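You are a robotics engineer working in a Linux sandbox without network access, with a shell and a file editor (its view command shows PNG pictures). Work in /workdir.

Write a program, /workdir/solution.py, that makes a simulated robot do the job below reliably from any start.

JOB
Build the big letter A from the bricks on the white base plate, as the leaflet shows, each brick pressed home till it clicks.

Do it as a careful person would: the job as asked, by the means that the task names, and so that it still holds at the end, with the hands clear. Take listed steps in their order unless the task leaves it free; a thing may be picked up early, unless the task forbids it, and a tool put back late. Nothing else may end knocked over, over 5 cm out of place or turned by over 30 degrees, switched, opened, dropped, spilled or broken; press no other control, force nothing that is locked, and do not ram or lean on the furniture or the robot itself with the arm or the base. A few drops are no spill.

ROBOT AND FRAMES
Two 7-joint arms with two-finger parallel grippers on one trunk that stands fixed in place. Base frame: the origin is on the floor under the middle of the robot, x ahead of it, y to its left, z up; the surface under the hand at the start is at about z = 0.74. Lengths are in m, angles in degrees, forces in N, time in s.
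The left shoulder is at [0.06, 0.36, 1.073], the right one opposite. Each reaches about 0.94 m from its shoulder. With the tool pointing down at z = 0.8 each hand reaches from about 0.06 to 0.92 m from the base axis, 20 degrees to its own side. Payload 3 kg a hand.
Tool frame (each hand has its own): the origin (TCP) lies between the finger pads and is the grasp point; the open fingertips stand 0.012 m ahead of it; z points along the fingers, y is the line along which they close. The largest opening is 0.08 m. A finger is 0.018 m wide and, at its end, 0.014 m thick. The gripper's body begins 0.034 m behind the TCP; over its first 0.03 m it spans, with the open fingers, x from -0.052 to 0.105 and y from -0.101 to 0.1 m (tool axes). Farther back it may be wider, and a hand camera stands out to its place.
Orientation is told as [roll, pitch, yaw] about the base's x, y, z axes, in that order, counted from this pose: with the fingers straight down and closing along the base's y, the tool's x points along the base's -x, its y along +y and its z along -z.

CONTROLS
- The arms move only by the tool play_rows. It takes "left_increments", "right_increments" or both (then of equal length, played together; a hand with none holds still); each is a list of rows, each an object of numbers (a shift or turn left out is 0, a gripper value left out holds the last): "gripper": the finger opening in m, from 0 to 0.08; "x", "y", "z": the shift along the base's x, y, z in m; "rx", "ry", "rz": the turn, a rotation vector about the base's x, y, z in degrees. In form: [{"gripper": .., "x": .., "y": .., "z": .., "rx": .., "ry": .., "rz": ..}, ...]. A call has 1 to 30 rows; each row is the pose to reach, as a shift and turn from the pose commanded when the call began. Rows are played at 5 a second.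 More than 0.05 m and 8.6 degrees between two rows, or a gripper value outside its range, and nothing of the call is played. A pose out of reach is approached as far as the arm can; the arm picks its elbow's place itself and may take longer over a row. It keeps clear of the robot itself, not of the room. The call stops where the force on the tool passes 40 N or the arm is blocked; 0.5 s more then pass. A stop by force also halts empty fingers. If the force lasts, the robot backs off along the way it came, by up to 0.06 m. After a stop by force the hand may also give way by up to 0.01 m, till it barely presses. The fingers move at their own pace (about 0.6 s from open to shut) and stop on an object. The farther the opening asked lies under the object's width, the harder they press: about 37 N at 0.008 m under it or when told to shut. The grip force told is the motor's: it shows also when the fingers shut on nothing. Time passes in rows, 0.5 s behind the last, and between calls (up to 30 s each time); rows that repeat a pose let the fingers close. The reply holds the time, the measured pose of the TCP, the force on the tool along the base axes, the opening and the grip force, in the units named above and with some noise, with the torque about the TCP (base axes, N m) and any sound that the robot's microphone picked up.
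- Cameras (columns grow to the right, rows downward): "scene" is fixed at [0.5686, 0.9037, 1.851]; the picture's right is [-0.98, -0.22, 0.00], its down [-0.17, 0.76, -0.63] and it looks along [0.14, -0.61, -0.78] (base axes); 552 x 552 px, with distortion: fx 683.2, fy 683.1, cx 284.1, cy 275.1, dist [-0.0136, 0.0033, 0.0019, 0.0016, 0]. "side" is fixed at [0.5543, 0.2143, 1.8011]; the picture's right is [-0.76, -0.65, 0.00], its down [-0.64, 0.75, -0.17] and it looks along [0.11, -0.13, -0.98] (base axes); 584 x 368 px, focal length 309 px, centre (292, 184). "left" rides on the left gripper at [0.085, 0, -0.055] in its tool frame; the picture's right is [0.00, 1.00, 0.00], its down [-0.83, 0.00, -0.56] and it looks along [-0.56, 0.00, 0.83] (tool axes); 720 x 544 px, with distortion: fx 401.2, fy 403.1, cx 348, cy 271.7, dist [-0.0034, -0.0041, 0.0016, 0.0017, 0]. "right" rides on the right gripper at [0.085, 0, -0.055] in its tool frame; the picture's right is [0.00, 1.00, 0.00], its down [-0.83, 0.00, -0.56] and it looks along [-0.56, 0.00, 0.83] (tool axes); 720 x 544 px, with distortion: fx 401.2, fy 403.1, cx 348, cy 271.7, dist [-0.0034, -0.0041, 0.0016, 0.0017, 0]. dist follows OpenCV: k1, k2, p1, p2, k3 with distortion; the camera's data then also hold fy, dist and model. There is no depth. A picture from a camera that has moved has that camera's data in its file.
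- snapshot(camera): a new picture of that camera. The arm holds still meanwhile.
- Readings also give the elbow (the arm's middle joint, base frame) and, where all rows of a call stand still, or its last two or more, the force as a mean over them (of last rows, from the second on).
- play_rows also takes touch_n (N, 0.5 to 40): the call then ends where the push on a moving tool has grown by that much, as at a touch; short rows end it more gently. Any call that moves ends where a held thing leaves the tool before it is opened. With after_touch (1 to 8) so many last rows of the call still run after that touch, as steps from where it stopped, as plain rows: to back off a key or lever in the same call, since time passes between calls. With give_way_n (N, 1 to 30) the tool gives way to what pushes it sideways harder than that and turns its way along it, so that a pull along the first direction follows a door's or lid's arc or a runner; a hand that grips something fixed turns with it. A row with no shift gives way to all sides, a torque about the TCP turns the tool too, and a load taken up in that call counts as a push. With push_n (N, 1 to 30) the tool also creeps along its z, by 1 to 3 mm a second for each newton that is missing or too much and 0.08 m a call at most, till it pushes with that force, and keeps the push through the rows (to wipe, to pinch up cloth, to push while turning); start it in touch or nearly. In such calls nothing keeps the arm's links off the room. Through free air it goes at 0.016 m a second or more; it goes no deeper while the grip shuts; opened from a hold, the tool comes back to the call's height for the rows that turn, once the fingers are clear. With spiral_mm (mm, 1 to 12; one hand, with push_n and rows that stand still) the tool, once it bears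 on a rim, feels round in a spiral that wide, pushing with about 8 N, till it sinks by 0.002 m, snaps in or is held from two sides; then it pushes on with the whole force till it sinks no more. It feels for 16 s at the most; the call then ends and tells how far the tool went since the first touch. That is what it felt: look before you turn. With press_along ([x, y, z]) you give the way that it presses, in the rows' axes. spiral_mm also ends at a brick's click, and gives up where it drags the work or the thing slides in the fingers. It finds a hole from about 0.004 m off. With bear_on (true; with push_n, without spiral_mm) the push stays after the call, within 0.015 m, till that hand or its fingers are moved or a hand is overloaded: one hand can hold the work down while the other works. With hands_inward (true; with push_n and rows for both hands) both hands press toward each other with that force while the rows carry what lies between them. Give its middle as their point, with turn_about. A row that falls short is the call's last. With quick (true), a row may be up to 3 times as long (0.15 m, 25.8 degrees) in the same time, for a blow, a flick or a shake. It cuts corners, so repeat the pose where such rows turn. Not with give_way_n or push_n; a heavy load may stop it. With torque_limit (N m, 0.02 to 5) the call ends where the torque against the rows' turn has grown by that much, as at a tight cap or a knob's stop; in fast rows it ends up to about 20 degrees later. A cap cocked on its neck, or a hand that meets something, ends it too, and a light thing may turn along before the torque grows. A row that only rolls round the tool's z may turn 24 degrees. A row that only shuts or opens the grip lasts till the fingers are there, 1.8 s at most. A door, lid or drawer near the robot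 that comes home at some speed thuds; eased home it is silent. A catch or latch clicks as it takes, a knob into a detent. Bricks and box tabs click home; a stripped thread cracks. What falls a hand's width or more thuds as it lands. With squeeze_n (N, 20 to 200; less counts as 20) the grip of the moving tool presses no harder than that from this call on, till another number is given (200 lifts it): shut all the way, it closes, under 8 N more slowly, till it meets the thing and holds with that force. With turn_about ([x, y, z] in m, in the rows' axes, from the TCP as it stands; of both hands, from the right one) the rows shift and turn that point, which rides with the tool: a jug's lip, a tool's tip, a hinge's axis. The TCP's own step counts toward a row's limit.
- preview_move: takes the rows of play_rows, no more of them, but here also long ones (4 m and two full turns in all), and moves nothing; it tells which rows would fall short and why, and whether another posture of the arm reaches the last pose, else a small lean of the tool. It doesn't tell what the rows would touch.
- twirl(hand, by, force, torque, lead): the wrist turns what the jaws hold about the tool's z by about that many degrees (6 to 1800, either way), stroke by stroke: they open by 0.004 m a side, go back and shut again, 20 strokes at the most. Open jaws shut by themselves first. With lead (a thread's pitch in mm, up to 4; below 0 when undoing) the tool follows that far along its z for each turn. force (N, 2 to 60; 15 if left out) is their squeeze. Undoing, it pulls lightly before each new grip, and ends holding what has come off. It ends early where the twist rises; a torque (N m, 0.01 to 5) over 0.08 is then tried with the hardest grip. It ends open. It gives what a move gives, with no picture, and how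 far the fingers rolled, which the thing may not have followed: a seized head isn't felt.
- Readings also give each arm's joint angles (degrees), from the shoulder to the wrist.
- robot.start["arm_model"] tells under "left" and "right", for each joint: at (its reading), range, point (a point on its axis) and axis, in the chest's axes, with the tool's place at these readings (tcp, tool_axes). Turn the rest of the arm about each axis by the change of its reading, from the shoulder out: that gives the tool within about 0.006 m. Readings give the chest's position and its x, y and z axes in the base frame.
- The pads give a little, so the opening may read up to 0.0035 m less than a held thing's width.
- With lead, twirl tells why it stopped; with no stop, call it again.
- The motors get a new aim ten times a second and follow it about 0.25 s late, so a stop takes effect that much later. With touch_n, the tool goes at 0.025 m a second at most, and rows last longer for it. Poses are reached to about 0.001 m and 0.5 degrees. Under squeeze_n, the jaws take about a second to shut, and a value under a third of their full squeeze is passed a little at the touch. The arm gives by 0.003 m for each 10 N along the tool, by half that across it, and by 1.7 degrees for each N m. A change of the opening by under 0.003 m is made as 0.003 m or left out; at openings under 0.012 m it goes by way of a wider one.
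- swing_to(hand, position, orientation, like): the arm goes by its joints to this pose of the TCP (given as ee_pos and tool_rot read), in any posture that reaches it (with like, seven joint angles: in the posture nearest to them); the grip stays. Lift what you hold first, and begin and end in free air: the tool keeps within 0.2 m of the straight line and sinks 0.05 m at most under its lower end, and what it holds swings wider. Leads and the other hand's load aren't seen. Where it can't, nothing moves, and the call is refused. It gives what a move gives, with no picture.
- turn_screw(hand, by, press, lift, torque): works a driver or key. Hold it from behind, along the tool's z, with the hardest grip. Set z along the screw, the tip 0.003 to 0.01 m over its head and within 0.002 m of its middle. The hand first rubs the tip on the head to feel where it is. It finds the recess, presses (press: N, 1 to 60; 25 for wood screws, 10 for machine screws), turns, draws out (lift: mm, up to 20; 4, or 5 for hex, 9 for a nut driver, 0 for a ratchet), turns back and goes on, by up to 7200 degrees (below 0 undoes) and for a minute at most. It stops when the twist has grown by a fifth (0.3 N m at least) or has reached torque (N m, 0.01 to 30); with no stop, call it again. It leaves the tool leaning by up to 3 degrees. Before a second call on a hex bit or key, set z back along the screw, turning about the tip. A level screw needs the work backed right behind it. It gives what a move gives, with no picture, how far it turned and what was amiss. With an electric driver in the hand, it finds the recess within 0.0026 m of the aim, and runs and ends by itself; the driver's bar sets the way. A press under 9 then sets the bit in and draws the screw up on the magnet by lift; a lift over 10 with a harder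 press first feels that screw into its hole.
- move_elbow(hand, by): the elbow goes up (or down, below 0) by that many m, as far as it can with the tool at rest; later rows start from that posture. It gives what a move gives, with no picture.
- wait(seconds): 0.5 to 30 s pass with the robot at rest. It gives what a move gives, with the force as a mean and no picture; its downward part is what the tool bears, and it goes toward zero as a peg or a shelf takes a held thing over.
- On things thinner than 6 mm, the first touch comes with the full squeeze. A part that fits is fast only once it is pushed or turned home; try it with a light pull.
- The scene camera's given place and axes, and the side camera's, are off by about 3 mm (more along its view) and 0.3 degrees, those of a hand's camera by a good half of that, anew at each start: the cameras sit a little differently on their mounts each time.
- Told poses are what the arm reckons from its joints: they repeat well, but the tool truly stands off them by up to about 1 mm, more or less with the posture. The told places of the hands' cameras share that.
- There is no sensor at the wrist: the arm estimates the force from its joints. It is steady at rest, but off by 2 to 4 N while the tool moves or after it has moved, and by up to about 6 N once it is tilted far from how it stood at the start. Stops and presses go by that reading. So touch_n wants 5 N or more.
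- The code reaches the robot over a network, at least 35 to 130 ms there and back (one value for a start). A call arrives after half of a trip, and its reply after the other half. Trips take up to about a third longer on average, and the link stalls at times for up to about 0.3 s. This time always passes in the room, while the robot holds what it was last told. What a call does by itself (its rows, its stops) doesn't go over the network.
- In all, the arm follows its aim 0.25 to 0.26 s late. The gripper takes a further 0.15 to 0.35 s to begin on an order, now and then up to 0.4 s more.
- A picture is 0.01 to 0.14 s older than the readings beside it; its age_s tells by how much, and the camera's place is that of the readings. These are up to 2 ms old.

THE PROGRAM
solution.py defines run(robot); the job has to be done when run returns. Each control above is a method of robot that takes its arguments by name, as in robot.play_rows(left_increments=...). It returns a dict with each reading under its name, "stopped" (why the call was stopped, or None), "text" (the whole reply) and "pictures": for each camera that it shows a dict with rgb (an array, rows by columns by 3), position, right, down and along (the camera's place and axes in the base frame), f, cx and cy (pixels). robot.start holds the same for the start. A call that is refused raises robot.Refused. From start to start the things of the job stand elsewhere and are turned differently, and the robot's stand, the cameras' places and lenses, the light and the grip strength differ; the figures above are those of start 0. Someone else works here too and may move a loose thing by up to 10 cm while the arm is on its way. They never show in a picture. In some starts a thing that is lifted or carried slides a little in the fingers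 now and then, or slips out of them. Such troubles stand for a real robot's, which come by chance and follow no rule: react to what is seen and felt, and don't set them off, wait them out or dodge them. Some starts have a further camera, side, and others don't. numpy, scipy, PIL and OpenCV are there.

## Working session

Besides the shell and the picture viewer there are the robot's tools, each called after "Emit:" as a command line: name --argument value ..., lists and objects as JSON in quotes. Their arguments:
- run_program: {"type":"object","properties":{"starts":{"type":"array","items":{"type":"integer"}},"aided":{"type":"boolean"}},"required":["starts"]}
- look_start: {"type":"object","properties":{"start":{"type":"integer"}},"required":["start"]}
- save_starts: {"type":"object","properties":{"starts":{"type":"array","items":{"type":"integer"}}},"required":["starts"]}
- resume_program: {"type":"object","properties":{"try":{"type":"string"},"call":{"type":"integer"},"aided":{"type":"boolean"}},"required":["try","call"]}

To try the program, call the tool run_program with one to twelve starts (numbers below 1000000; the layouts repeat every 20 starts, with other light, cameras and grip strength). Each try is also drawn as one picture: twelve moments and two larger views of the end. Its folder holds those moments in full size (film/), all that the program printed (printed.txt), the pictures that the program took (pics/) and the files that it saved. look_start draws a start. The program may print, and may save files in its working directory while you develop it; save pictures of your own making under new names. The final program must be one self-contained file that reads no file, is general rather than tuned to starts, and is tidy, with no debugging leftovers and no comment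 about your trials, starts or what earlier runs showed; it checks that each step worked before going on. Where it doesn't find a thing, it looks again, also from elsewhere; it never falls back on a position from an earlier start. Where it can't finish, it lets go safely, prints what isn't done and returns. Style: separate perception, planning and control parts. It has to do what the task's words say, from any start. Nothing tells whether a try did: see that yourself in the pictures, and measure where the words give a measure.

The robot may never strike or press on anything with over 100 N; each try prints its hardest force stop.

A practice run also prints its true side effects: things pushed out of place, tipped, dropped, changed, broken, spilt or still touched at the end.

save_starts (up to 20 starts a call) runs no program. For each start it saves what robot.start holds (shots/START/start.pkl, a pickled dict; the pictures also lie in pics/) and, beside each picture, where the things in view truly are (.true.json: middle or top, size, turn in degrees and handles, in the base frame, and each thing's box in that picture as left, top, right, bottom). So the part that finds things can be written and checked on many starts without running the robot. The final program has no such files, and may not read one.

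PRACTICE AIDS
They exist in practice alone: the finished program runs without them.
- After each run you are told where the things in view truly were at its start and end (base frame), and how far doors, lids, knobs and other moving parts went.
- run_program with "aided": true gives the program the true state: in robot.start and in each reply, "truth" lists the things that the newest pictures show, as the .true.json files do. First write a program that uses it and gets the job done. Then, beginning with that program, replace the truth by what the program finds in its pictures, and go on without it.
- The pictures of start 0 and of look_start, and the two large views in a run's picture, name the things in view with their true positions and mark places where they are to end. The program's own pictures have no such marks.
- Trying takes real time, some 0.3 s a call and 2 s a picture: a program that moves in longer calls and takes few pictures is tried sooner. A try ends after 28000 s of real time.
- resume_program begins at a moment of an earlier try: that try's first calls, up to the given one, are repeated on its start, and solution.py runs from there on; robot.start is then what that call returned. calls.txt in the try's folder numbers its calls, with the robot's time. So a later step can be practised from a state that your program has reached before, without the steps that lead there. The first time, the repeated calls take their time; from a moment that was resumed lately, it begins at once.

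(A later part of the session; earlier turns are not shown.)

View /workdir/dev/a.png

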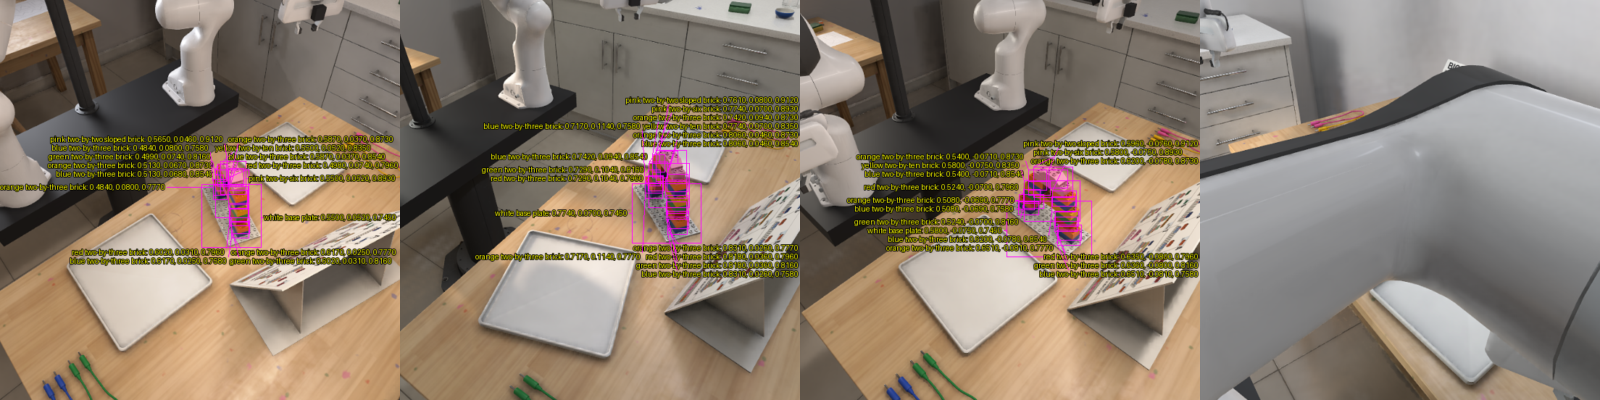

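```bash
cd /workdir; ls; ls dev dev/src; wc -l dev/src/*; cat dev/build.sh; cat dev/src/00_head.py dev/src/10_geo.py
```

```text
dev
pics
runs
shots
solution.py
start0
dev:
a.png
aided1.py
b.png
build.sh
cam.py
data.py
explib.py
l11.png
l13.png
l16.png
l18.png
l2.png
l21.png
l23.png
l25.png
l4.png
l7.png
l9.png
lib.py
scenes.png
src
src_old
summ.py
t1.py
t10.py
t11.py
t12.py
t13.py
t2.py
t3.py
t4.py
t5.py
t6.py
t7.py
t8.py
t9.py
util.py

dev/src:
00_head.py
10_geo.py
20_view.py
30_find.py
40_plan.py
50_arm.py
60_job.py
90_debug.py
   18 dev/src/00_head.py
  217 dev/src/10_geo.py
  237 dev/src/20_view.py
  294 dev/src/30_find.py
  269 dev/src/40_plan.py
  116 dev/src/50_arm.py
  315 dev/src/60_job.py
   61 dev/src/90_debug.py
 1527 total
#!/bin/bash
cat /workdir/dev/src/[0-9]*.py > /workdir/dev/lib.py
cp /workdir/dev/lib.py /workdir/solution.py
"""Build the big letter A of the leaflet from bricks on the white base plate.

Parts: geometry and models, perception, planning, control, and the job that joins them.
Lengths are in metres, angles in degrees; a pose is a 4 x 4 matrix in the base frame.
"""
import bisect
import copy
import functools
import heapq
import itertools
from collections import namedtuple

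import cv2
import numpy as np
from scipy.spatial import ConvexHull
from scipy.spatial.transform import Rotation



# ============================================================ geometry and models

PITCH, BRICK_H, PLATE_H = 0.016, 0.0192, 0.0064
STUD_H, STUD_R, HOLE_R = 0.0042, 0.0047, 0.0028
WALL, TUBE_R = 0.0028, 0.0048
SEAM = 0.0002          # by which a body's side stands back from the stud grid
SLOPE_TOE = 0.0071     # height of a sloped brick's low end
TABLE_Z = 0.74
X, Y, Z = np.eye(3)


def pose(position=(0, 0, 0), rotation=np.eye(3)):
    T = np.eye(4)
    T[:3, :3], T[:3, 3] = rotation, position
    return T


def turn(axis, angle):
    return Rotation.from_rotvec(np.asarray(axis, float) * angle, degrees=True).as_matrix()


def flat_pose(x, y, z, yaw):
    return pose((x, y, z), turn(Z, yaw))


def shifted(T, shift):
    return pose(T[:3, 3] + shift, T[:3, :3])


def nudged(T, change, pivot):
    """T shifted and turned (degrees) about a point of its own, in the base's axes."""
    R = turn(change[3:], 1.0)
    point = apply(T, pivot)
    return pose(point + change[:3] + R @ (T[:3, 3] - point), R @ T[:3, :3])


def blend(A, B, share):
    """The pose that lies that share of the way from A to B."""
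    return nudged(A, share * change_between(A, B), np.zeros(3))


def change_between(A, B):
    return np.r_[B[:3, 3] - A[:3, 3], rotvec(B[:3, :3] @ A[:3, :3].T)]


def inverse(T):
    return pose(-T[:3, :3].T @ T[:3, 3], T[:3, :3].T)


def apply(T, points):
    return np.asarray(points, float) @ T[:3, :3].T + T[:3, 3]


def rotvec(R):
    return Rotation.from_matrix(R).as_rotvec(degrees=True)


def distance(A, B):
    return np.linalg.norm(A[:3, 3] - B[:3, 3])


def angle_between(A, B):
    return np.degrees(np.arccos(np.clip((np.trace(A[:3, :3].T @ B[:3, :3]) - 1) / 2, -1, 1)))


def heading(v):
    return np.degrees(np.arctan2(v[1], v[0]))


def wrap(angle):
    return (angle + 180) % 360 - 180


def unit(v):
    return v / np.linalg.norm(v, axis=-1, keepdims=True)


def tilt_of(T):
    return np.degrees(np.arccos(np.clip(T[2, 2], -1, 1)))


def swing(a, b):
    """The shortest turn that takes the direction a to the direction b."""
    return Rotation.align_vectors([b], [a])[0].as_matrix()


def grid(*axes):
    return np.array(list(itertools.product(*axes)), float)


def raster(low, high, cell, z):
    """Points at height z as rows (along y) and columns (along x)."""
    xs, ys = np.meshgrid(np.arange(low[0], high[0], cell), np.arange(low[1], high[1], cell))
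    return np.stack([xs, ys, np.full_like(xs, z)], -1)


Box = namedtuple("Box", "pose low high")


def corners_of(box):
    return apply(box.pose, grid(*zip(box.low, box.high)))


OUTLINE, CREASE, HOLE = range(3)    # kinds of edges; a HOLE has its darker side on the left


class Shape:
    """A brick or the plate: a prism with studs. Its origin is the middle of its underside,
    x runs along its length; a sloped brick has its studs at -x and falls towards +x."""

    def __init__(self, name, columns, rows, height, sloped=False):
        a, b = columns * PITCH / 2 - SEAM, rows * PITCH / 2 - SEAM
        self.name, self.sloped = name, sloped
        self.low, self.high = np.array([-a, -b, 0.0]), np.array([a, b, height])
        self.centre = (self.low + self.high) / 2
        top = [(a, SLOPE_TOE), (0.0, height)] if sloped else [(a, height)]
        profile = np.array([(-a, 0.0), (a, 0.0), *top, (-a, height)])
        xs, ys = ((np.arange(n) - (n - 1) / 2) * PITCH for n in (columns, rows))
        self.studs = grid(xs[:1] if sloped else xs, ys, [height + STUD_H])
        self.tubes = grid(xs[1:] - PITCH / 2, [0], [0])
        self.edges = []     # two ends, and the normals of the two faces that meet there
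        sides = unit(np.roll(profile, -1, 0) - profile)
        normals = np.c_[sides[:, 1], 0 * sides[:, 0], -sides[:, 0]]
        for i, (x, z) in enumerate(profile):
            x2, z2 = profile[(i + 1) % len(profile)]
            self.edges.append(np.array([(x, -b, z), (x, b, z), normals[i - 1], normals[i]]))
            self.edges += [np.array([(x, s * b, z), (x2, s * b, z2), normals[i], s * Y]) for s in (-1, 1)]
        ring = np.array([turn(Z, angle) @ X for angle in range(0, 360, 45)])
        points = np.vstack([[(x, y, z) for x, z in profile for y in (-b, b)],
                            (self.studs[:, None] + STUD_R * ring).reshape(-1, 3)])
        self.hull = points[ConvexHull(points).vertices]
        self.bases = [-Z, Y, -Y, -X, normals[2]] if sloped else [-Z, Z, Y, X]   # the faces it can lie on
        self.turns = [np.eye(4)] if sloped else [np.eye(4), flat_pose(0, 0, 0, 180)]   # these leave it the same

    def box(self, T):
        return Box(T, self.low, self.high + STUD_H * Z)

    def resting(self, rotation, point):
        """The pose with that rotation, its middle above the point and its lowest corner level with it."""
        middle, lowest = rotation @ self.centre, (self.hull @ rotation[2]).min()
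        return pose(point - np.array([middle[0], middle[1], lowest]), rotation)


PLATE = Shape("base plate", 14, 6, PLATE_H)
SHORT, MIDDLE, LONG = (Shape(f"2x{n}", n, 2, BRICK_H) for n in (3, 6, 10))
SLOPE = Shape("sloped 2x2", 2, 2, BRICK_H, sloped=True)

TRAY = np.array([0.139, 0.134, 0.015])     # half its length, half its width, and the height of its rim
TRAY_WALL, TRAY_FLOOR = 0.007, 0.005


def rim_boxes(tray):
    a, b, _ = TRAY
    return [Box(tray @ half, np.array(low), TRAY) for half in SHORT.turns
            for low in ((a - TRAY_WALL, -b, 0), (-a, b - TRAY_WALL, 0))]


Kind = namedtuple("Kind", "colour shape")


class Brick:
    """A brick of some kind with its pose."""

    def __init__(self, kind, T):
        self.kind, self.shape, self.pose = kind, kind.shape, T
        self.name = f"{kind.colour} {kind.shape.name} brick"
        self.box, self.middle, self.hull = self.shape.box(T), apply(T, self.shape.centre), apply(T, self.shape.hull)
        self.foot, self.top = self.hull[:, 2].min(), self.hull[:, 2].max()

    def carried(self, T):
        return Brick(self.kind, T @ self.pose)


# The leaflet's layers from the plate up: colour, shape, and the bricks' middles in studs from the plate's middle.
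LAYERS = [("blue", SHORT, (-4.5, 4.5)), ("orange", SHORT, (-4.5, 4.5)), ("red", SHORT, (-3.5, 3.5)),
          ("green", SHORT, (-3.5, 3.5)), ("yellow", LONG, (0,)), ("blue", SHORT, (-2.5, 2.5)),
          ("orange", SHORT, (-2.5, 2.5)), ("pink", MIDDLE, (0,)), ("pink", SLOPE, (-1, 1))]
LETTER = [Brick(Kind(colour, shape), flat_pose(x * PITCH, 0, PLATE_H + level * BRICK_H, 180 * (x < 0)))
          for level, (colour, shape, xs) in enumerate(LAYERS) for x in xs]
KINDS = list(dict.fromkeys(brick.kind for brick in LETTER))


def supports(slot):
    """The studs that enter a brick of the letter, in its own frame: one array for each thing it stands on."""
    groups = [apply(inverse(slot.pose), studs)
              for studs in [PLATE.studs] + [apply(brick.pose, brick.shape.studs) for brick in LETTER]]
    groups = [studs[np.all((studs > slot.shape.low) & (studs < slot.shape.high), 1)] for studs in groups]
    return [studs for studs in groups if len(studs)]


DOWN = np.diag([-1.0, 1.0, -1.0])      # the tool's axes with the fingers straight down
CAMERA_MOUNT = pose((0.085, 0, -0.055), turn(Z, 90) @ turn(X, -34.2))
FINGERTIP, WIDE_OPEN = 0.0124, 0.08


def finger_boxes(tool, opening):
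    """The two fingertips and the two shanks."""
    h = opening / 2
    return [Box(tool @ side, np.array(low), np.array(high))
            for low, high in (((-0.009, h, -0.012), (0.009, h + 0.0145, FINGERTIP)),
                              ((-0.011, h + 0.004, -0.036), (0.011, h + 0.027, -0.012)))
            for side in SHORT.turns]


def under_fingertips(tool, opening):
    """Boxes for what the outer parts of the fingertips would rest on."""
    return [Box(tool @ side, np.array((-0.009, opening / 2 + 0.011, FINGERTIP)),
                np.array((0.009, opening / 2 + 0.02, FINGERTIP + 0.02))) for side in SHORT.turns]


def hand_boxes(tool, opening):
    """The fingers, the gripper's body, the box on its back, the camera and the wrist."""
    return finger_boxes(tool, opening) + [Box(tool, np.array(low), np.array(high)) for low, high in (
        ((-0.028, -0.101, -0.11), (0.028, 0.101, -0.034)), ((-0.052, -0.035, -0.10), (0, 0.035, -0.0455)),
        ((0, -0.03, -0.10), (0.105, 0.03, -0.056)), ((-0.05, -0.05, -0.26), (0.05, 0.05, -0.11)))]
```

```bash
cd /workdir; cat dev/src/20_view.py
```

```text
# ============================================================ perception: pictures and edge models

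# Each brick colour's range of hues, and the least saturation at its two ends, once white is white.
COLOURS = {"pink": ((-55, -12), (0.15, 0.15)), "red": ((-12, 8), (0.18, 0.25)), "orange": ((8, 27), (0.22, 0.48)),
           "yellow": ((30, 48), (0.55, 0.52)), "green": ((105, 170), (0.12, 0.12)), "blue": ((205, 250), (0.2, 0.2))}


class View:
    """One picture of a hand's camera. mount: the camera's true pose in the tool's frame."""

    def __init__(self, picture, mount=CAMERA_MOUNT, white=np.ones(3)):
        u, _, vt = np.linalg.svd(np.array([picture[k] for k in ("right", "down", "along")], float).T)
        self.tool = pose(picture["position"], u @ vt) @ inverse(CAMERA_MOUNT)
        self.pose = self.tool @ mount
        self.eye = self.pose[:3, 3]
        self.f = np.array([picture["f"], picture.get("fy", picture["f"])], float)
        self.c = np.array([picture["cx"], picture["cy"]], float)
        self.dist = np.array(picture.get("dist", np.zeros(5)), float)
        self.rgb = cv2.GaussianBlur(np.asarray(picture["rgb"], np.float32), (0, 0), 0.7)
        self.size = np.array(self.rgb.shape[1::-1])
        hsv = cv2.cvtColor(cv2.GaussianBlur(self.rgb, (0, 0), 0.8) / white.astype(np.float32), cv2.COLOR_RGB2HSV)
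        self.hue, self.saturation = (hsv[..., 0] + 70) % 360 - 70, hsv[..., 1]
        self.masks = {colour: (self.hue >= hues[0]) & (self.hue < hues[1])
                      & (self.saturation > np.interp(self.hue, hues, least)) for colour, (hues, least) in COLOURS.items()}
        self.coloured = np.any(list(self.masks.values()), 0)
        self.blockers = []      # boxes that hide what lies behind them

    def project(self, points):
        p = (np.asarray(points, float) - self.eye) @ self.pose[:3, :3]
        x, y = np.moveaxis(np.clip(p[..., :2] / np.maximum(p[..., 2:], 1e-4), -2, 2), -1, 0)
        k1, k2, p1, p2, k3 = self.dist
        r2 = x * x + y * y
        radial = 1 + r2 * (k1 + r2 * (k2 + r2 * k3))
        return np.stack([x * radial + 2 * p1 * x * y + p2 * (r2 + 2 * x * x),
                         y * radial + p1 * (r2 + 2 * y * y) + 2 * p2 * x * y], -1) * self.f + self.c

    def through(self, points, z):
        """Where the lines of sight to these points pass the height z."""
        rays = unit(points - self.eye)
        return self.eye + rays * (z - self.eye[2]) / np.minimum(rays[..., 2:], -0.2)

    def on_level(self, pixels, z):
        """The points at height z that pixels show, to within the lens's slight distortion."""
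        xy = (pixels - self.c) / self.f
        return self.through(apply(self.pose, np.concatenate([xy, np.ones_like(xy[..., :1])], -1)), z)

    def pixel_size(self, point):
        return np.linalg.norm(point - self.eye) / self.f[0]

    def shows(self, points, margin=3):
        """Which points are in the picture and not behind a blocker."""
        pixels = self.project(points)
        seen = np.all((pixels >= margin) & (pixels <= self.size - 1 - margin), -1)
        for T, low, high in self.blockers:
            back = inverse(T)
            seen[seen] = ~behind_boxes(apply(back, points[seen]), apply(back, self.eye), [low], [high])
        return seen

    def silhouette(self, bodies, margin=0):
        """The mask of the pixels that convex bodies cover, each given by its corners."""
        mask = np.zeros(self.hue.shape, np.uint8)
        for corners in bodies:
            cv2.fillConvexPoly(mask, cv2.convexHull(np.round(self.project(corners)).astype(np.int32)), 1)
        return cv2.dilate(mask, np.ones((2 * margin + 1,) * 2, np.uint8)) > 0

    def hidden(self):
        return self.silhouette([corners_of(box) for box in self.blockers])

    def without(self, boxes):
        """The same picture with further blockers."""
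        other = copy.copy(self)
        other.blockers = self.blockers + list(boxes)
        return other


def sample(image, pixels):
    """The image's values at a two-dimensional array of pixels; 0 outside it."""
    return cv2.remap(image, pixels.astype(np.float32), None, cv2.INTER_LINEAR)


def behind_boxes(points, eye, lows, highs):
    """Which points have one of the axis-parallel boxes between them and the eye."""
    way = eye - points
    way = np.where(np.abs(way) < 1e-9, 1e-9, way)[..., None, :]
    a, b = (np.asarray(lows) - points[..., None, :]) / way, (np.asarray(highs) - points[..., None, :]) / way
    enter, leave = np.minimum(a, b).max(-1), np.maximum(a, b).min(-1)
    return np.any((leave > np.maximum(enter, 0)) & (enter < 1), -1)


Edges = namedtuple("Edges", "points tangents kinds parts")


def line_points(a, b, step, kind):
    n = max(2, int(np.linalg.norm(b - a) / step))
    return a + (np.arange(n)[:, None] + 0.5) / n * (b - a), np.tile(unit(b - a), (n, 1)), kind


def hole_points(centres, radius, step, way):
    n = int(np.clip(2 * np.pi * radius / step, 8, 16))
    c, s = np.cos(np.arange(n) * 2 * np.pi / n), np.sin(np.arange(n) * 2 * np.pi / n)
    return ((centres[:, None] + radius * np.c_[c, s, 0 * c]).reshape(-1, 3),
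            np.tile(way * np.c_[-s, c, 0 * c], (len(centres), 1)), HOLE)


class Assembly:
    """The edge model of shapes that are joined square to each other; the first one gives its frame."""

    def __init__(self, shape, bricks=()):
        self.parts = [(shape, np.eye(4))] + [(brick.shape, brick.pose) for brick in bricks]
        self.pivot = shape.centre

    def edges(self, view, T):
        """Points on the edges that a view shows of it at the pose T."""
        eye = apply(inverse(T), view.eye)
        found, solids = [], []
        for index, (shape, place) in enumerate(self.parts):
            local_eye = apply(inverse(place), eye)
            step = 4 * view.pixel_size(apply(T @ place, shape.centre))
            pieces = [hole_points(shape.studs[unit(local_eye - shape.studs)[:, 2] > 0.25], HOLE_R, step, 1),
                      hole_points(shape.tubes[unit(local_eye - shape.tubes)[:, 2] < -0.25], TUBE_R, step, -1)]
            for a, b, *normals in shape.edges:
                facing = [n @ unit(local_eye - a) > 0.03 for n in normals]
                if any(facing):
                    pieces.append(line_points(a, b, step, CREASE if all(facing) else OUTLINE))
            found += [(apply(place, p), t @ place[:3, :3].T, np.full(len(p), kind), np.full(len(p), index))
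                      for p, t, kind in pieces]
            solids.append(apply(place, [shape.low, shape.high * (0 if shape.sloped else 1, 1, 1)]))
        points, tangents, kinds, owners = (np.concatenate(column) for column in zip(*found))
        keep = view.shows(apply(T, points))
        keep[keep] = ~behind_boxes(points[keep], eye, np.min(solids, 1) + 3e-4, np.max(solids, 1) - 3e-4)
        studs = np.vstack([apply(place, shape.studs) for shape, place in self.parts])
        body = keep & (kinds != HOLE)
        keep[body] = ~behind_boxes(points[body], eye, studs - (STUD_R, STUD_R, STUD_H), studs + (STUD_R, STUD_R, 0))
        return Edges(points[keep], tangents[keep], kinds[keep], owners[keep])


class Pads:
    """The edge model of the wide open fingers' black pads, in the tool's frame."""
    pivot = CAMERA_MOUNT[:3, 3]
    BORDERS = np.array([[(7.75, 50.1, 10.4), (7.75, 43.0, 10.4)], [(7.75, 50.1, -6.1), (7.75, 50.1, 10.4)],
                        [(-7.8, 47.9, -6.1), (7.75, 47.9, -6.1)], [(-7.8, 43.0, -6.1), (-7.8, 47.9, -6.1)]]) / 1000

    def edges(self, view, T):
        lines = np.vstack([self.BORDERS, self.BORDERS[:, ::-1] * (1, -1, 1)])
        points = np.vstack([np.linspace(a, b, 16)[2:-2] for a, b in lines])
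        tangents = np.repeat(unit(lines[:, 1] - lines[:, 0]), 12, 0)
        return Edges(points, tangents, np.full(len(points), HOLE), np.zeros(len(points), int))


class Rim:
    """The edge model of a tray's rim, without its round corners."""
    pivot = np.zeros(3)

    def edges(self, view, T):
        corners = TRAY * [(1, 1, 1), (-1, 1, 1), (-1, -1, 1), (1, -1, 1)]
        points = np.vstack([np.linspace(a, b, 40)[3:-3] for a, b in zip(corners, np.roll(corners, -1, 0))])
        tangents = np.repeat(unit(np.roll(corners, -1, 0) - corners), 34, 0)
        keep = view.shows(apply(T, points))
        return Edges(points[keep], tangents[keep], np.full(keep.sum(), OUTLINE), np.zeros(keep.sum(), int))


def trace(view, T, edges):
    """The model points' pixels, and the edges' directions and normals there."""
    pixels = view.project(apply(T, edges.points))
    along = unit(view.project(apply(T, edges.points + 1e-4 * edges.tangents)) - pixels + 1e-12)
    return pixels, along, np.c_[-along[:, 1], along[:, 0]]


def contrast(step, is_hole):
    return np.where(is_hole, step.sum(-1) / 3 ** 0.5, np.linalg.norm(step, axis=-1))


def best_guess(view, model, T, guesses, blur):
    """Of poses near T, the one that lays the model's edges on the most contrast."""
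    edges = model.edges(view, T)
    if len(edges.points) < 12:
        return T
    edges = Edges(*(column[::1 + len(column) // 500] for column in edges))
    normals = trace(view, T, edges)[2]
    image = cv2.GaussianBlur(np.log(view.rgb + 15), (0, 0), blur / 2)
    pixels = view.project(np.array([apply(guess, edges.points) for guess in guesses]))
    steps = sample(image, pixels + blur * normals) - sample(image, pixels - blur * normals)
    return guesses[np.argmax(np.tanh(contrast(steps, edges.kinds == HOLE) / 0.35).mean(1))]


def find_edges(view, T, edges, reach):
    """For each model point: its pixel, its normal there, how far along that the picture's edge lies,
    and how sure that edge is."""
    pixels, along, normals = trace(view, T, edges)
    steps = np.arange(-reach - 1, reach + 1.01, 0.5)
    lines = pixels[:, None] + steps[:, None] * normals[:, None]
    profile = sum(sample(view.rgb, np.clip(lines + k * along[:, None], 0, view.size - 1)) for k in (-1, 0, 1)) / 3
    strength = contrast(profile[:, 2:] - profile[:, :-2], (edges.kinds == HOLE)[:, None])
    left, here, right = strength[:, :-2], strength[:, 1:-1], strength[:, 2:]
    steps = steps[2:-2]
    peaks = np.where((here >= left) & (here > right), np.sqrt(np.maximum(here, 0)), 0)
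    best = np.argmax(peaks * np.exp(-0.5 * (steps / (0.8 * reach)) ** 2), 1)
    rows = np.arange(len(best))
    left, here, right = left[rows, best], here[rows, best], right[rows, best]
    offsets = steps[best] + 0.25 * np.clip((right - left) / np.maximum(2 * here - left - right, 1e-6), -1, 1)
    brightness = np.clip(profile.mean((1, 2)) / 100, 0.15, 1)
    return pixels, normals, offsets, np.clip((peaks[rows, best] ** 2 / brightness ** 0.5 - 2.0) / 8.0, 0, 1)


class Fit(namedtuple("Fit", "pose edges hit")):
    """A model's pose, its points in view, and which of them lie on an edge of the picture."""

    def share(self, chosen=True, unseen=0.0):
        """The share of the chosen points that hit; `unseen` if too few of them are in view."""
        hits = self.hit[np.broadcast_to(chosen, self.hit.shape)]
        return hits.mean() if len(hits) >= 16 else unseen


def refine(view, model, T, slack, reaches=(5, 4, 3, 2, 2, 2)):
    """Fit a model's edges to a picture, from the pose T on. slack: how far T may be off
    (three shifts, three turns about the base's axes). reaches: how many pixels each round searches."""
    scale = np.r_[[1e-3] * 3, [1.0] * 3]
    prior = 1 / np.r_[np.asarray(slack) / scale, 0.02 if isinstance(model, Pads) else 0.5] ** 2
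    start, change = T, np.zeros(7)      # the last number is by how many pixels the holes look wider
    for i, reach in enumerate(reaches):
        if i % 3 == 0:
            edges = model.edges(view, T)
        if len(edges.points) < 12:
            return Fit(T, edges, np.zeros(len(edges.points), bool))
        pixels, normals, offsets, sure = find_edges(view, T, edges, reach)
        moves = [view.project(apply(nudged(T, d / 100, model.pivot), edges.points)) - pixels for d in np.diag(scale)]
        J = np.c_[100 * np.sum(moves * normals, -1).T, edges.kinds == HOLE]
        offsets = offsets - J[:, 6] * change[6]
        step = np.zeros(7)
        for width in (0.5 * reach, 0.35 * reach, 0.25 * reach):
            weights = sure / (1 + ((offsets - J @ step) / width) ** 2) ** 2
            step = np.linalg.solve(J.T * weights @ J + np.diag(prior), J.T @ (weights * offsets) - prior * change)
        change += step
        T = nudged(start, change[:6] * scale, model.pivot)
    return Fit(T, edges, (np.abs(offsets - J @ step) < 0.9) & (sure > 0.2))
```

```bash
cd /workdir; cat dev/src/30_find.py
```

```text
# ============================================================ perception: finding things

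def mount_of(view):
    """A hand camera's true pose in the tool's frame, from the look of the open pads; None if that is unclear."""
    shifts = grid(np.arange(-7, 7.1), np.arange(-6, 6.1), np.arange(-6, 6.1, 1.5)) / 1000
    guess = best_guess(view, Pads(), view.tool, [shifted(view.tool, view.pose[:3, :3] @ s) for s in shifts], 3)
    fit = refine(view, Pads(), guess, [0.005] * 3 + [0.1] * 3, (4, 3, 3, 2, 2))
    return inverse(fit.pose) @ view.pose if fit.share() > 0.7 else None


def white_of(view):
    """The colour that the bright, nearly grey things (trays, plate, leaflet) have in a picture."""
    rgb = view.rgb[::3, ::3].reshape(-1, 3)
    rgb = rgb[(rgb.max(1) < 250) & (rgb.min(1) > 0.75 * np.median(rgb))]
    red, blue = np.log(rgb[:, 0] / rgb[:, 1]), np.log(rgb[:, 2] / rgb[:, 1])
    grey = rgb[(np.abs(red - 0.025) < 0.11) & (np.abs(blue + 0.05) < 0.11)]
    return np.median(grey / grey[:, 1:2], 0) if len(grey) > 300 else np.ones(3)


def upright(shape):
    return headings(shape, [-Z])


def fallen(shape):
    return headings(shape, shape.bases[1:])


def leaning(shape):
    """Rotations of a brick that lies partly on something."""
    near = [swing(Z, base) @ turn(Z, way) @ turn(X, angle) @ Z
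            for base in shape.bases for angle, step in ((14, 90), (30, 45)) for way in range(0, 360, step)]
    return headings(shape, near, 1.5)


def headings(shape, bases, coarse=1.0):
    """Rotations that lay a shape on one of these faces, all round, in steps that move its end by 4 mm."""
    count = int(2 * np.pi * np.linalg.norm(shape.high[:2]) / 0.004 / coarse)
    yaws = Rotation.from_euler("z", np.arange(count) * 2 * np.pi / count).as_matrix()
    return [R for base in bases
            for R in yaws[:count // len(shape.turns) if abs(base[2]) == 1 else count] @ swing(base, -Z)]


def silhouette_guesses(view, votes, blob, shape, rotations, count):
    """The poses on the table at which a shape's outline covers the most votes about a blob, with their scores."""
    cell, floor, level = 0.0016, TABLE_Z + 0.004, TABLE_Z + 0.016
    extent = view.on_level(np.argwhere(blob)[::7, ::-1], level)[:, :2]
    low, high = extent.min(0) - 0.035, extent.max(0) + 0.035
    blurred = cv2.GaussianBlur(votes, (0, 0), 0.4 * cell / view.pixel_size(np.r_[extent[0], level]))
    patch = sample(blurred, view.project(raster(low, high, cell, level)))
    scored = []
    for R in rotations:
        T = shape.resting(R, np.r_[(low + high) / 2, floor])
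        outline = (view.through(apply(T, shape.hull), level)[:, :2] - low) / cell
        corner = outline.min(0)
        template = np.zeros(np.ceil(outline.max(0) - corner + 1).astype(int)[::-1], np.float32)
        if np.all(np.less(template.shape, patch.shape)):
            cv2.fillConvexPoly(template, cv2.convexHull(np.round(8 * (outline - corner)).astype(np.int32)), 1, shift=3)
            _, score, _, at = cv2.minMaxLoc(cv2.matchTemplate(patch, template, cv2.TM_CCORR))
            scored.append((score, shifted(T, np.r_[(at - corner) * cell, 0])))
    guesses = []
    for score, T in sorted(scored, key=lambda entry: -entry[0]):
        if len(guesses) < count and score > 0 and all(angle_between(T, other) > 14 for _, other in guesses):
            guesses.append((score, T))
    return guesses


def colour_share(view, brick):
    """How much of what a picture shows at a brick's place has its colour."""
    inside = view.silhouette([brick.hull]) & ~view.hidden()
    return view.masks[brick.kind.colour][inside].mean() if inside.sum() > 150 else 0.0


def fit_brick(view, kind, T, lean=3.0, least_in_view=0.4):
    """Fit a brick near the pose T. Returns it with a grade up to 0.75; above 0 the picture shows it there."""
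    model, length = Assembly(kind.shape), kind.shape.high[0]
    shifts = grid(np.arange(-0.3, 0.301, 0.0015 / length) * length, (-0.0015, 0, 0.0015), [0])
    T = best_guess(view, model, T, [T @ pose(shift) for shift in shifts], max(1.5, 0.001 / view.pixel_size(T[:3, 3])))
    reach = np.clip(0.003 / view.pixel_size(T[:3, 3]), 4, 9)
    fit = refine(view, model, T, (0.01, 0.01, 0.004, lean, lean, 10), (reach, reach, 0.7 * reach, 3, 2, 2))
    brick = Brick(kind, fit.pose)
    in_view = view.shows(brick.hull).mean()
    body, holes = fit.share(fit.edges.kinds != HOLE), fit.share(fit.edges.kinds == HOLE, unseen=0.6)
    if in_view < least_in_view or holes < 0.3 or not -0.008 < brick.foot - TABLE_Z < 0.04:
        return brick, -1.0
    return brick, body + 0.5 * holes + colour_share(view, brick) - 1.75 - 0.3 * (1 - in_view)


def explain_blob(view, votes, blob, kinds, tumbled):
    """The brick that fits a patch of colour best, or None. Only tumbled bricks may lie other than upright."""
    best, best_grade = None, 0.0
    for attitudes, count, lean in ((upright, 4, 3.0), (fallen, 12, 6.0), (leaning, 30, 12.0))[:3 if tumbled else 1]:
        guesses = [(score, kind, T) for kind in kinds for score, T in
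                   silhouette_guesses(view, votes, blob, kind.shape, attitudes(kind.shape), count)]
        least = 0.6 * max([score for score, _, _ in guesses], default=0)
        for score, kind, T in guesses:
            brick, grade = fit_brick(view, kind, T, lean, 0.65) if score >= least else (None, 0)
            if grade > best_grade:
                best, best_grade = brick, grade
        if best_grade > (0.55 if attitudes is upright else 0.4):
            break
    return best


def find_bricks(view, known, kinds=KINDS, tumbled=False):
    """The loose bricks of these kinds that a picture shows whole, besides the known ones."""
    unclear = view.coloured | view.hidden()
    found = []
    for colour in dict.fromkeys(kind.colour for kind in kinds):
        untried = np.ones_like(unclear)
        while True:
            same = [brick.hull for brick in known + found if brick.kind.colour == colour]
            mask = view.masks[colour] & ~view.silhouette(same, 3)
            blob = largest_blob(view, mask & untried)
            if blob is None:
                break
            votes = np.where(mask, 1.0, np.where(unclear, -0.2, -1.0)).astype(np.float32)
            brick = explain_blob(view, votes, blob, [kind for kind in kinds if kind.colour == colour], tumbled)
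            if brick and all(np.linalg.norm(brick.middle - other.middle) > 0.015 for other in known + found):
                found.append(brick)
            else:
                untried &= ~blob
    return found


def largest_blob(view, mask):
    """The largest patch of a mask that is big and thick enough for a brick and not cut off, or None."""
    _, labels, stats, middles = cv2.connectedComponentsWithStats(
        cv2.morphologyEx(mask.astype(np.uint8), cv2.MORPH_OPEN, np.ones((5, 5), np.uint8)))
    for i in 1 + np.argsort(-stats[1:, cv2.CC_STAT_AREA]):
        spot = view.on_level(middles[i], TABLE_Z)
        area = stats[i, cv2.CC_STAT_AREA] * view.pixel_size(spot) ** 2
        whole = np.all(stats[i, :2] > 0) and np.all(stats[i, :2] + stats[i, 2:4] < view.size)
        if whole and unit(spot - view.eye)[2] < -0.4 and 0.0003 < area < 0.03:
            return labels == i
    return None


def fit_build(view, built, T, span=0.006, doubt=0.05):
    """Fit the plate and the bricks on it, from a pose that is off by `span` at most; None if they aren't there."""
    model, slack = Assembly(PLATE, built), (0.01, 0.01, 0.003, 0.5, 0.5, 5)
    step = 3 * view.pixel_size(T[:3, 3])
    shifts = np.arange(-span, span + step / 2, step)
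    nearest = apply(inverse(T), view.on_level(view.c, TABLE_Z)).clip(PLATE.low, PLATE.high)
    guesses = [nudged(T, change, nearest) for change in grid(shifts, shifts, [0], [0], [0], np.arange(-3, 3.1))]
    fit = refine(view, model, best_guess(view, model, T, guesses, 2), slack)
    if fit.share() < 0.4:
        return None
    # The studs look alike, so a place one stud away is taken instead if clearly fewer edges are amiss there.
    others = [refine(view, model, fit.pose @ pose(PITCH * way), slack, (2, 2)) for way in (X, -X, Y, -Y)]
    log("alias", len(built), span, [(int(one.hit.sum()), int((~one.hit).sum())) for one in [fit] + others])
    rival = max(others, key=lambda one: one.share())
    if rival.share() > fit.share() + doubt:
        fit = rival
    plate, outline = fit.edges.parts == 0, fit.edges.kinds == OUTLINE
    good = fit.share() > 0.55 and fit.share(~plate, 1.0) > 0.4 and fit.share(plate & outline, 1.0) > 0.3
    return fit if good and fit.hit.sum() > 120 else None


def pale_rectangles(view, size, yaws):
    """Poses on the table at which a pale rectangle (half its length and width, its height) stands out
    from the wood around it, the best first."""
    cell, ring_width = 0.003, 0.012
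    points = raster((0.2, -0.65), (1.05, 0.65), cell, TABLE_Z + size[2])
    pale = np.clip((0.14 - view.saturation) / 0.05, -1, 1)
    pale[view.coloured | view.hidden()] = 0
    votes = sample(cv2.blur(pale, (3, 3)), view.project(points))
    count = int((np.linalg.norm(size[:2]) + 2 * ring_width) / cell)
    offsets = np.stack(np.meshgrid(*[np.arange(-count, count + 1) * cell] * 2), -1)
    scores = []
    for yaw in yaws:
        outside = (np.abs(offsets @ turn(Z, yaw)[:2, :2]) - size[:2]).max(-1)
        inner, ring = (outside < 0) & (outside > -0.05), (outside >= 0) & (outside < ring_width)
        scores.append(cv2.filter2D(votes, -1, (inner / inner.sum() - ring / ring.sum()).astype(np.float32)))
    best, yaw_at = np.max(scores, 0), yaws[np.argmax(scores, 0)]
    while best.max() > 0:
        at = np.unravel_index(best.argmax(), best.shape)
        yield flat_pose(*points[at][:2], TABLE_Z, yaw_at[at])
        best[np.linalg.norm(points - points[at], axis=-1) < size[1]] = 0


def find_build(view, built):
    """Look for the plate with the bricks on it anywhere in a picture; None if it isn't there."""
    for guess in itertools.islice(pale_rectangles(view, PLATE.high, np.arange(0, 180, 3)), 5):
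        fits = [fit_build(view, built, guess @ half, 0.008, 0.0) for half in PLATE.turns]
        if any(fits):
            return max(filter(None, fits), key=lambda fit: fit.share())
    return None


def find_trays(view):
    """The poses of the trays whose rim a picture shows nearly all round."""
    guesses = itertools.islice(pale_rectangles(view, TRAY, np.arange(-44, 45, 2)), 2)
    fits = [refine(view, Rim(), guess, (0.01, 0.01, 0.002, 0.2, 0.2, 3), (6, 5, 4, 3, 2, 2)) for guess in guesses]
    return [fit.pose for fit in fits if fit.share() > 0.85 and fit.hit.sum() > 90]


def fit_held(view, held):
    """The held brick in the tool's frame as the picture shows it, from where it should be; None if unclear.
    Between the pads it can slide along them and swivel about the closing line."""
    model, expected = Assembly(held.shape), view.tool @ held.pose
    x, y, z = view.tool[:3, :3].T
    grip = apply(inverse(held.pose), np.zeros(3))
    fits = []
    for span, swivels in ((0.003, [0]), (0.014, np.arange(-45, 45.1, 3))):
        shifts = np.arange(-span, span + 1e-6, 0.001 if len(swivels) == 1 else 0.002)
        for swivel in swivels:
            T = nudged(expected, np.r_[0, 0, 0, swivel * y], grip)
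            T = best_guess(view, model, T, [shifted(T, a * x + b * z) for a, b in grid(shifts, shifts)], 4)
            fits.append(refine(view, model, T, [0.003] * 3 + [2] * 3, (6, 4, 3, 2, 2, 2)))
        fit = max(fits, key=lambda fit: fit.share())
        if fit.share() > 0.55 and fit.share(fit.edges.kinds == HOLE, 1.0) > 0.5:
            return Brick(held.kind, inverse(view.tool) @ fit.pose)
    return None


class Scene:
    """What is known of the table: the plate's pose, the bricks built on it (in its frame), the loose ones,
    and the trays."""

    def __init__(self):
        self.plate, self.built, self.loose, self.trays = None, [], [], []
        self.fresh = []         # the loose bricks that the last picture showed
        self.felt = []          # boxes where the fingers met something that no picture explains
        self.tumbled = set()    # the kinds of which a brick may lie other than upright

    def structure(self):
        return [brick.carried(self.plate) for brick in self.built]

    def obstacles(self, besides=None):
        boxes = [brick.box for brick in self.structure() + self.loose if brick is not besides] + self.felt
        boxes += [box for tray in self.trays for box in rim_boxes(tray)]
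        return boxes + ([] if self.plate is None else [PLATE.box(self.plate)])

    def floor_at(self, point):
        inside = any(np.all(np.abs(apply(inverse(tray), point))[:2] < TRAY[:2]) for tray in self.trays)
        return TABLE_Z + TRAY_FLOOR * inside

    def surplus(self, kind):
        """How many more bricks of a kind are known than the letter has."""
        return sum(brick.kind == kind for brick in self.built + self.loose) - sum(brick.kind == kind for brick in LETTER)

    def missing(self):
        return [kind for kind in KINDS if self.surplus(kind) < 0]

    def see_trays(self, view):
        for seen in find_trays(view):
            tray = flat_pose(seen[0, 3], seen[1, 3], TABLE_Z, heading(seen[:, 0]))
            self.trays = [other for other in self.trays if distance(tray, other) > TRAY[0]] + [tray]

    def see_bricks(self, view):
        """Follow the known bricks in a picture, forget those that are gone, and look for the missing ones."""
        view = view.without(brick.box for brick in self.structure())
        fresh, unseen, doubtful = [], [], []
        for brick in self.loose:
            part = view.without(other.box for other in self.loose if other is not brick)
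            sight = brick.middle - view.eye
            if part.shows(brick.hull).mean() < 0.5 or (unit(sight)[2] > -0.45 and np.linalg.norm(sight) > 0.2):
                unseen.append(brick)
                continue
            fitted, grade = fit_brick(part, brick.kind, brick.pose)
            if grade > (0.25 if brick.kind in self.tumbled else 0):
                fresh.append(fitted)
            elif colour_share(part, brick) > 0.4:
                doubtful.append(brick)
        self.loose = fresh + unseen
        for kind in self.missing():
            if kind in self.tumbled:
                fresh += find_bricks(view, self.structure() + fresh + unseen, [kind], tumbled=True)
        fresh += find_bricks(view, self.structure() + fresh + unseen)
        doubtful = [brick for brick in doubtful
                    if all(np.linalg.norm(brick.middle - other.middle) > 0.025 for other in fresh)]
        self.fresh, self.loose = fresh, fresh + unseen + doubtful
        for brick in self.loose[::-1]:
            if self.surplus(brick.kind) > 0:
                self.loose.remove(brick)

    def see_build(self, view, anywhere=False):
        """Follow the plate with its bricks in a picture; returns the fit, or None if it wasn't seen."""
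        view = view.without(brick.box for brick in self.loose)
        fit = None if self.plate is None else fit_build(view, self.built, self.plate)
        if fit is None and anywhere:
            fit = find_build(view, self.built)
        if fit:
            self.plate = fit.pose
        return fit

    def shows_newest(self, view):
        """Whether a picture shows the brick that was built in last at its place."""
        fit = self.see_build(view, anywhere=True)
        *others, newest = self.structure()
        view = view.without(brick.box for brick in others if brick.foot > newest.foot - 0.001)
        note(f"    newest: {fit and round(fit.share(), 2)} {fit and round(fit.share(fit.edges.parts == len(self.built)), 2)} {colour_share(view, newest):.2f}")
        return bool(fit) and fit.share(fit.edges.parts == len(self.built)) > 0.5 and colour_share(view, newest) > 0.4
```

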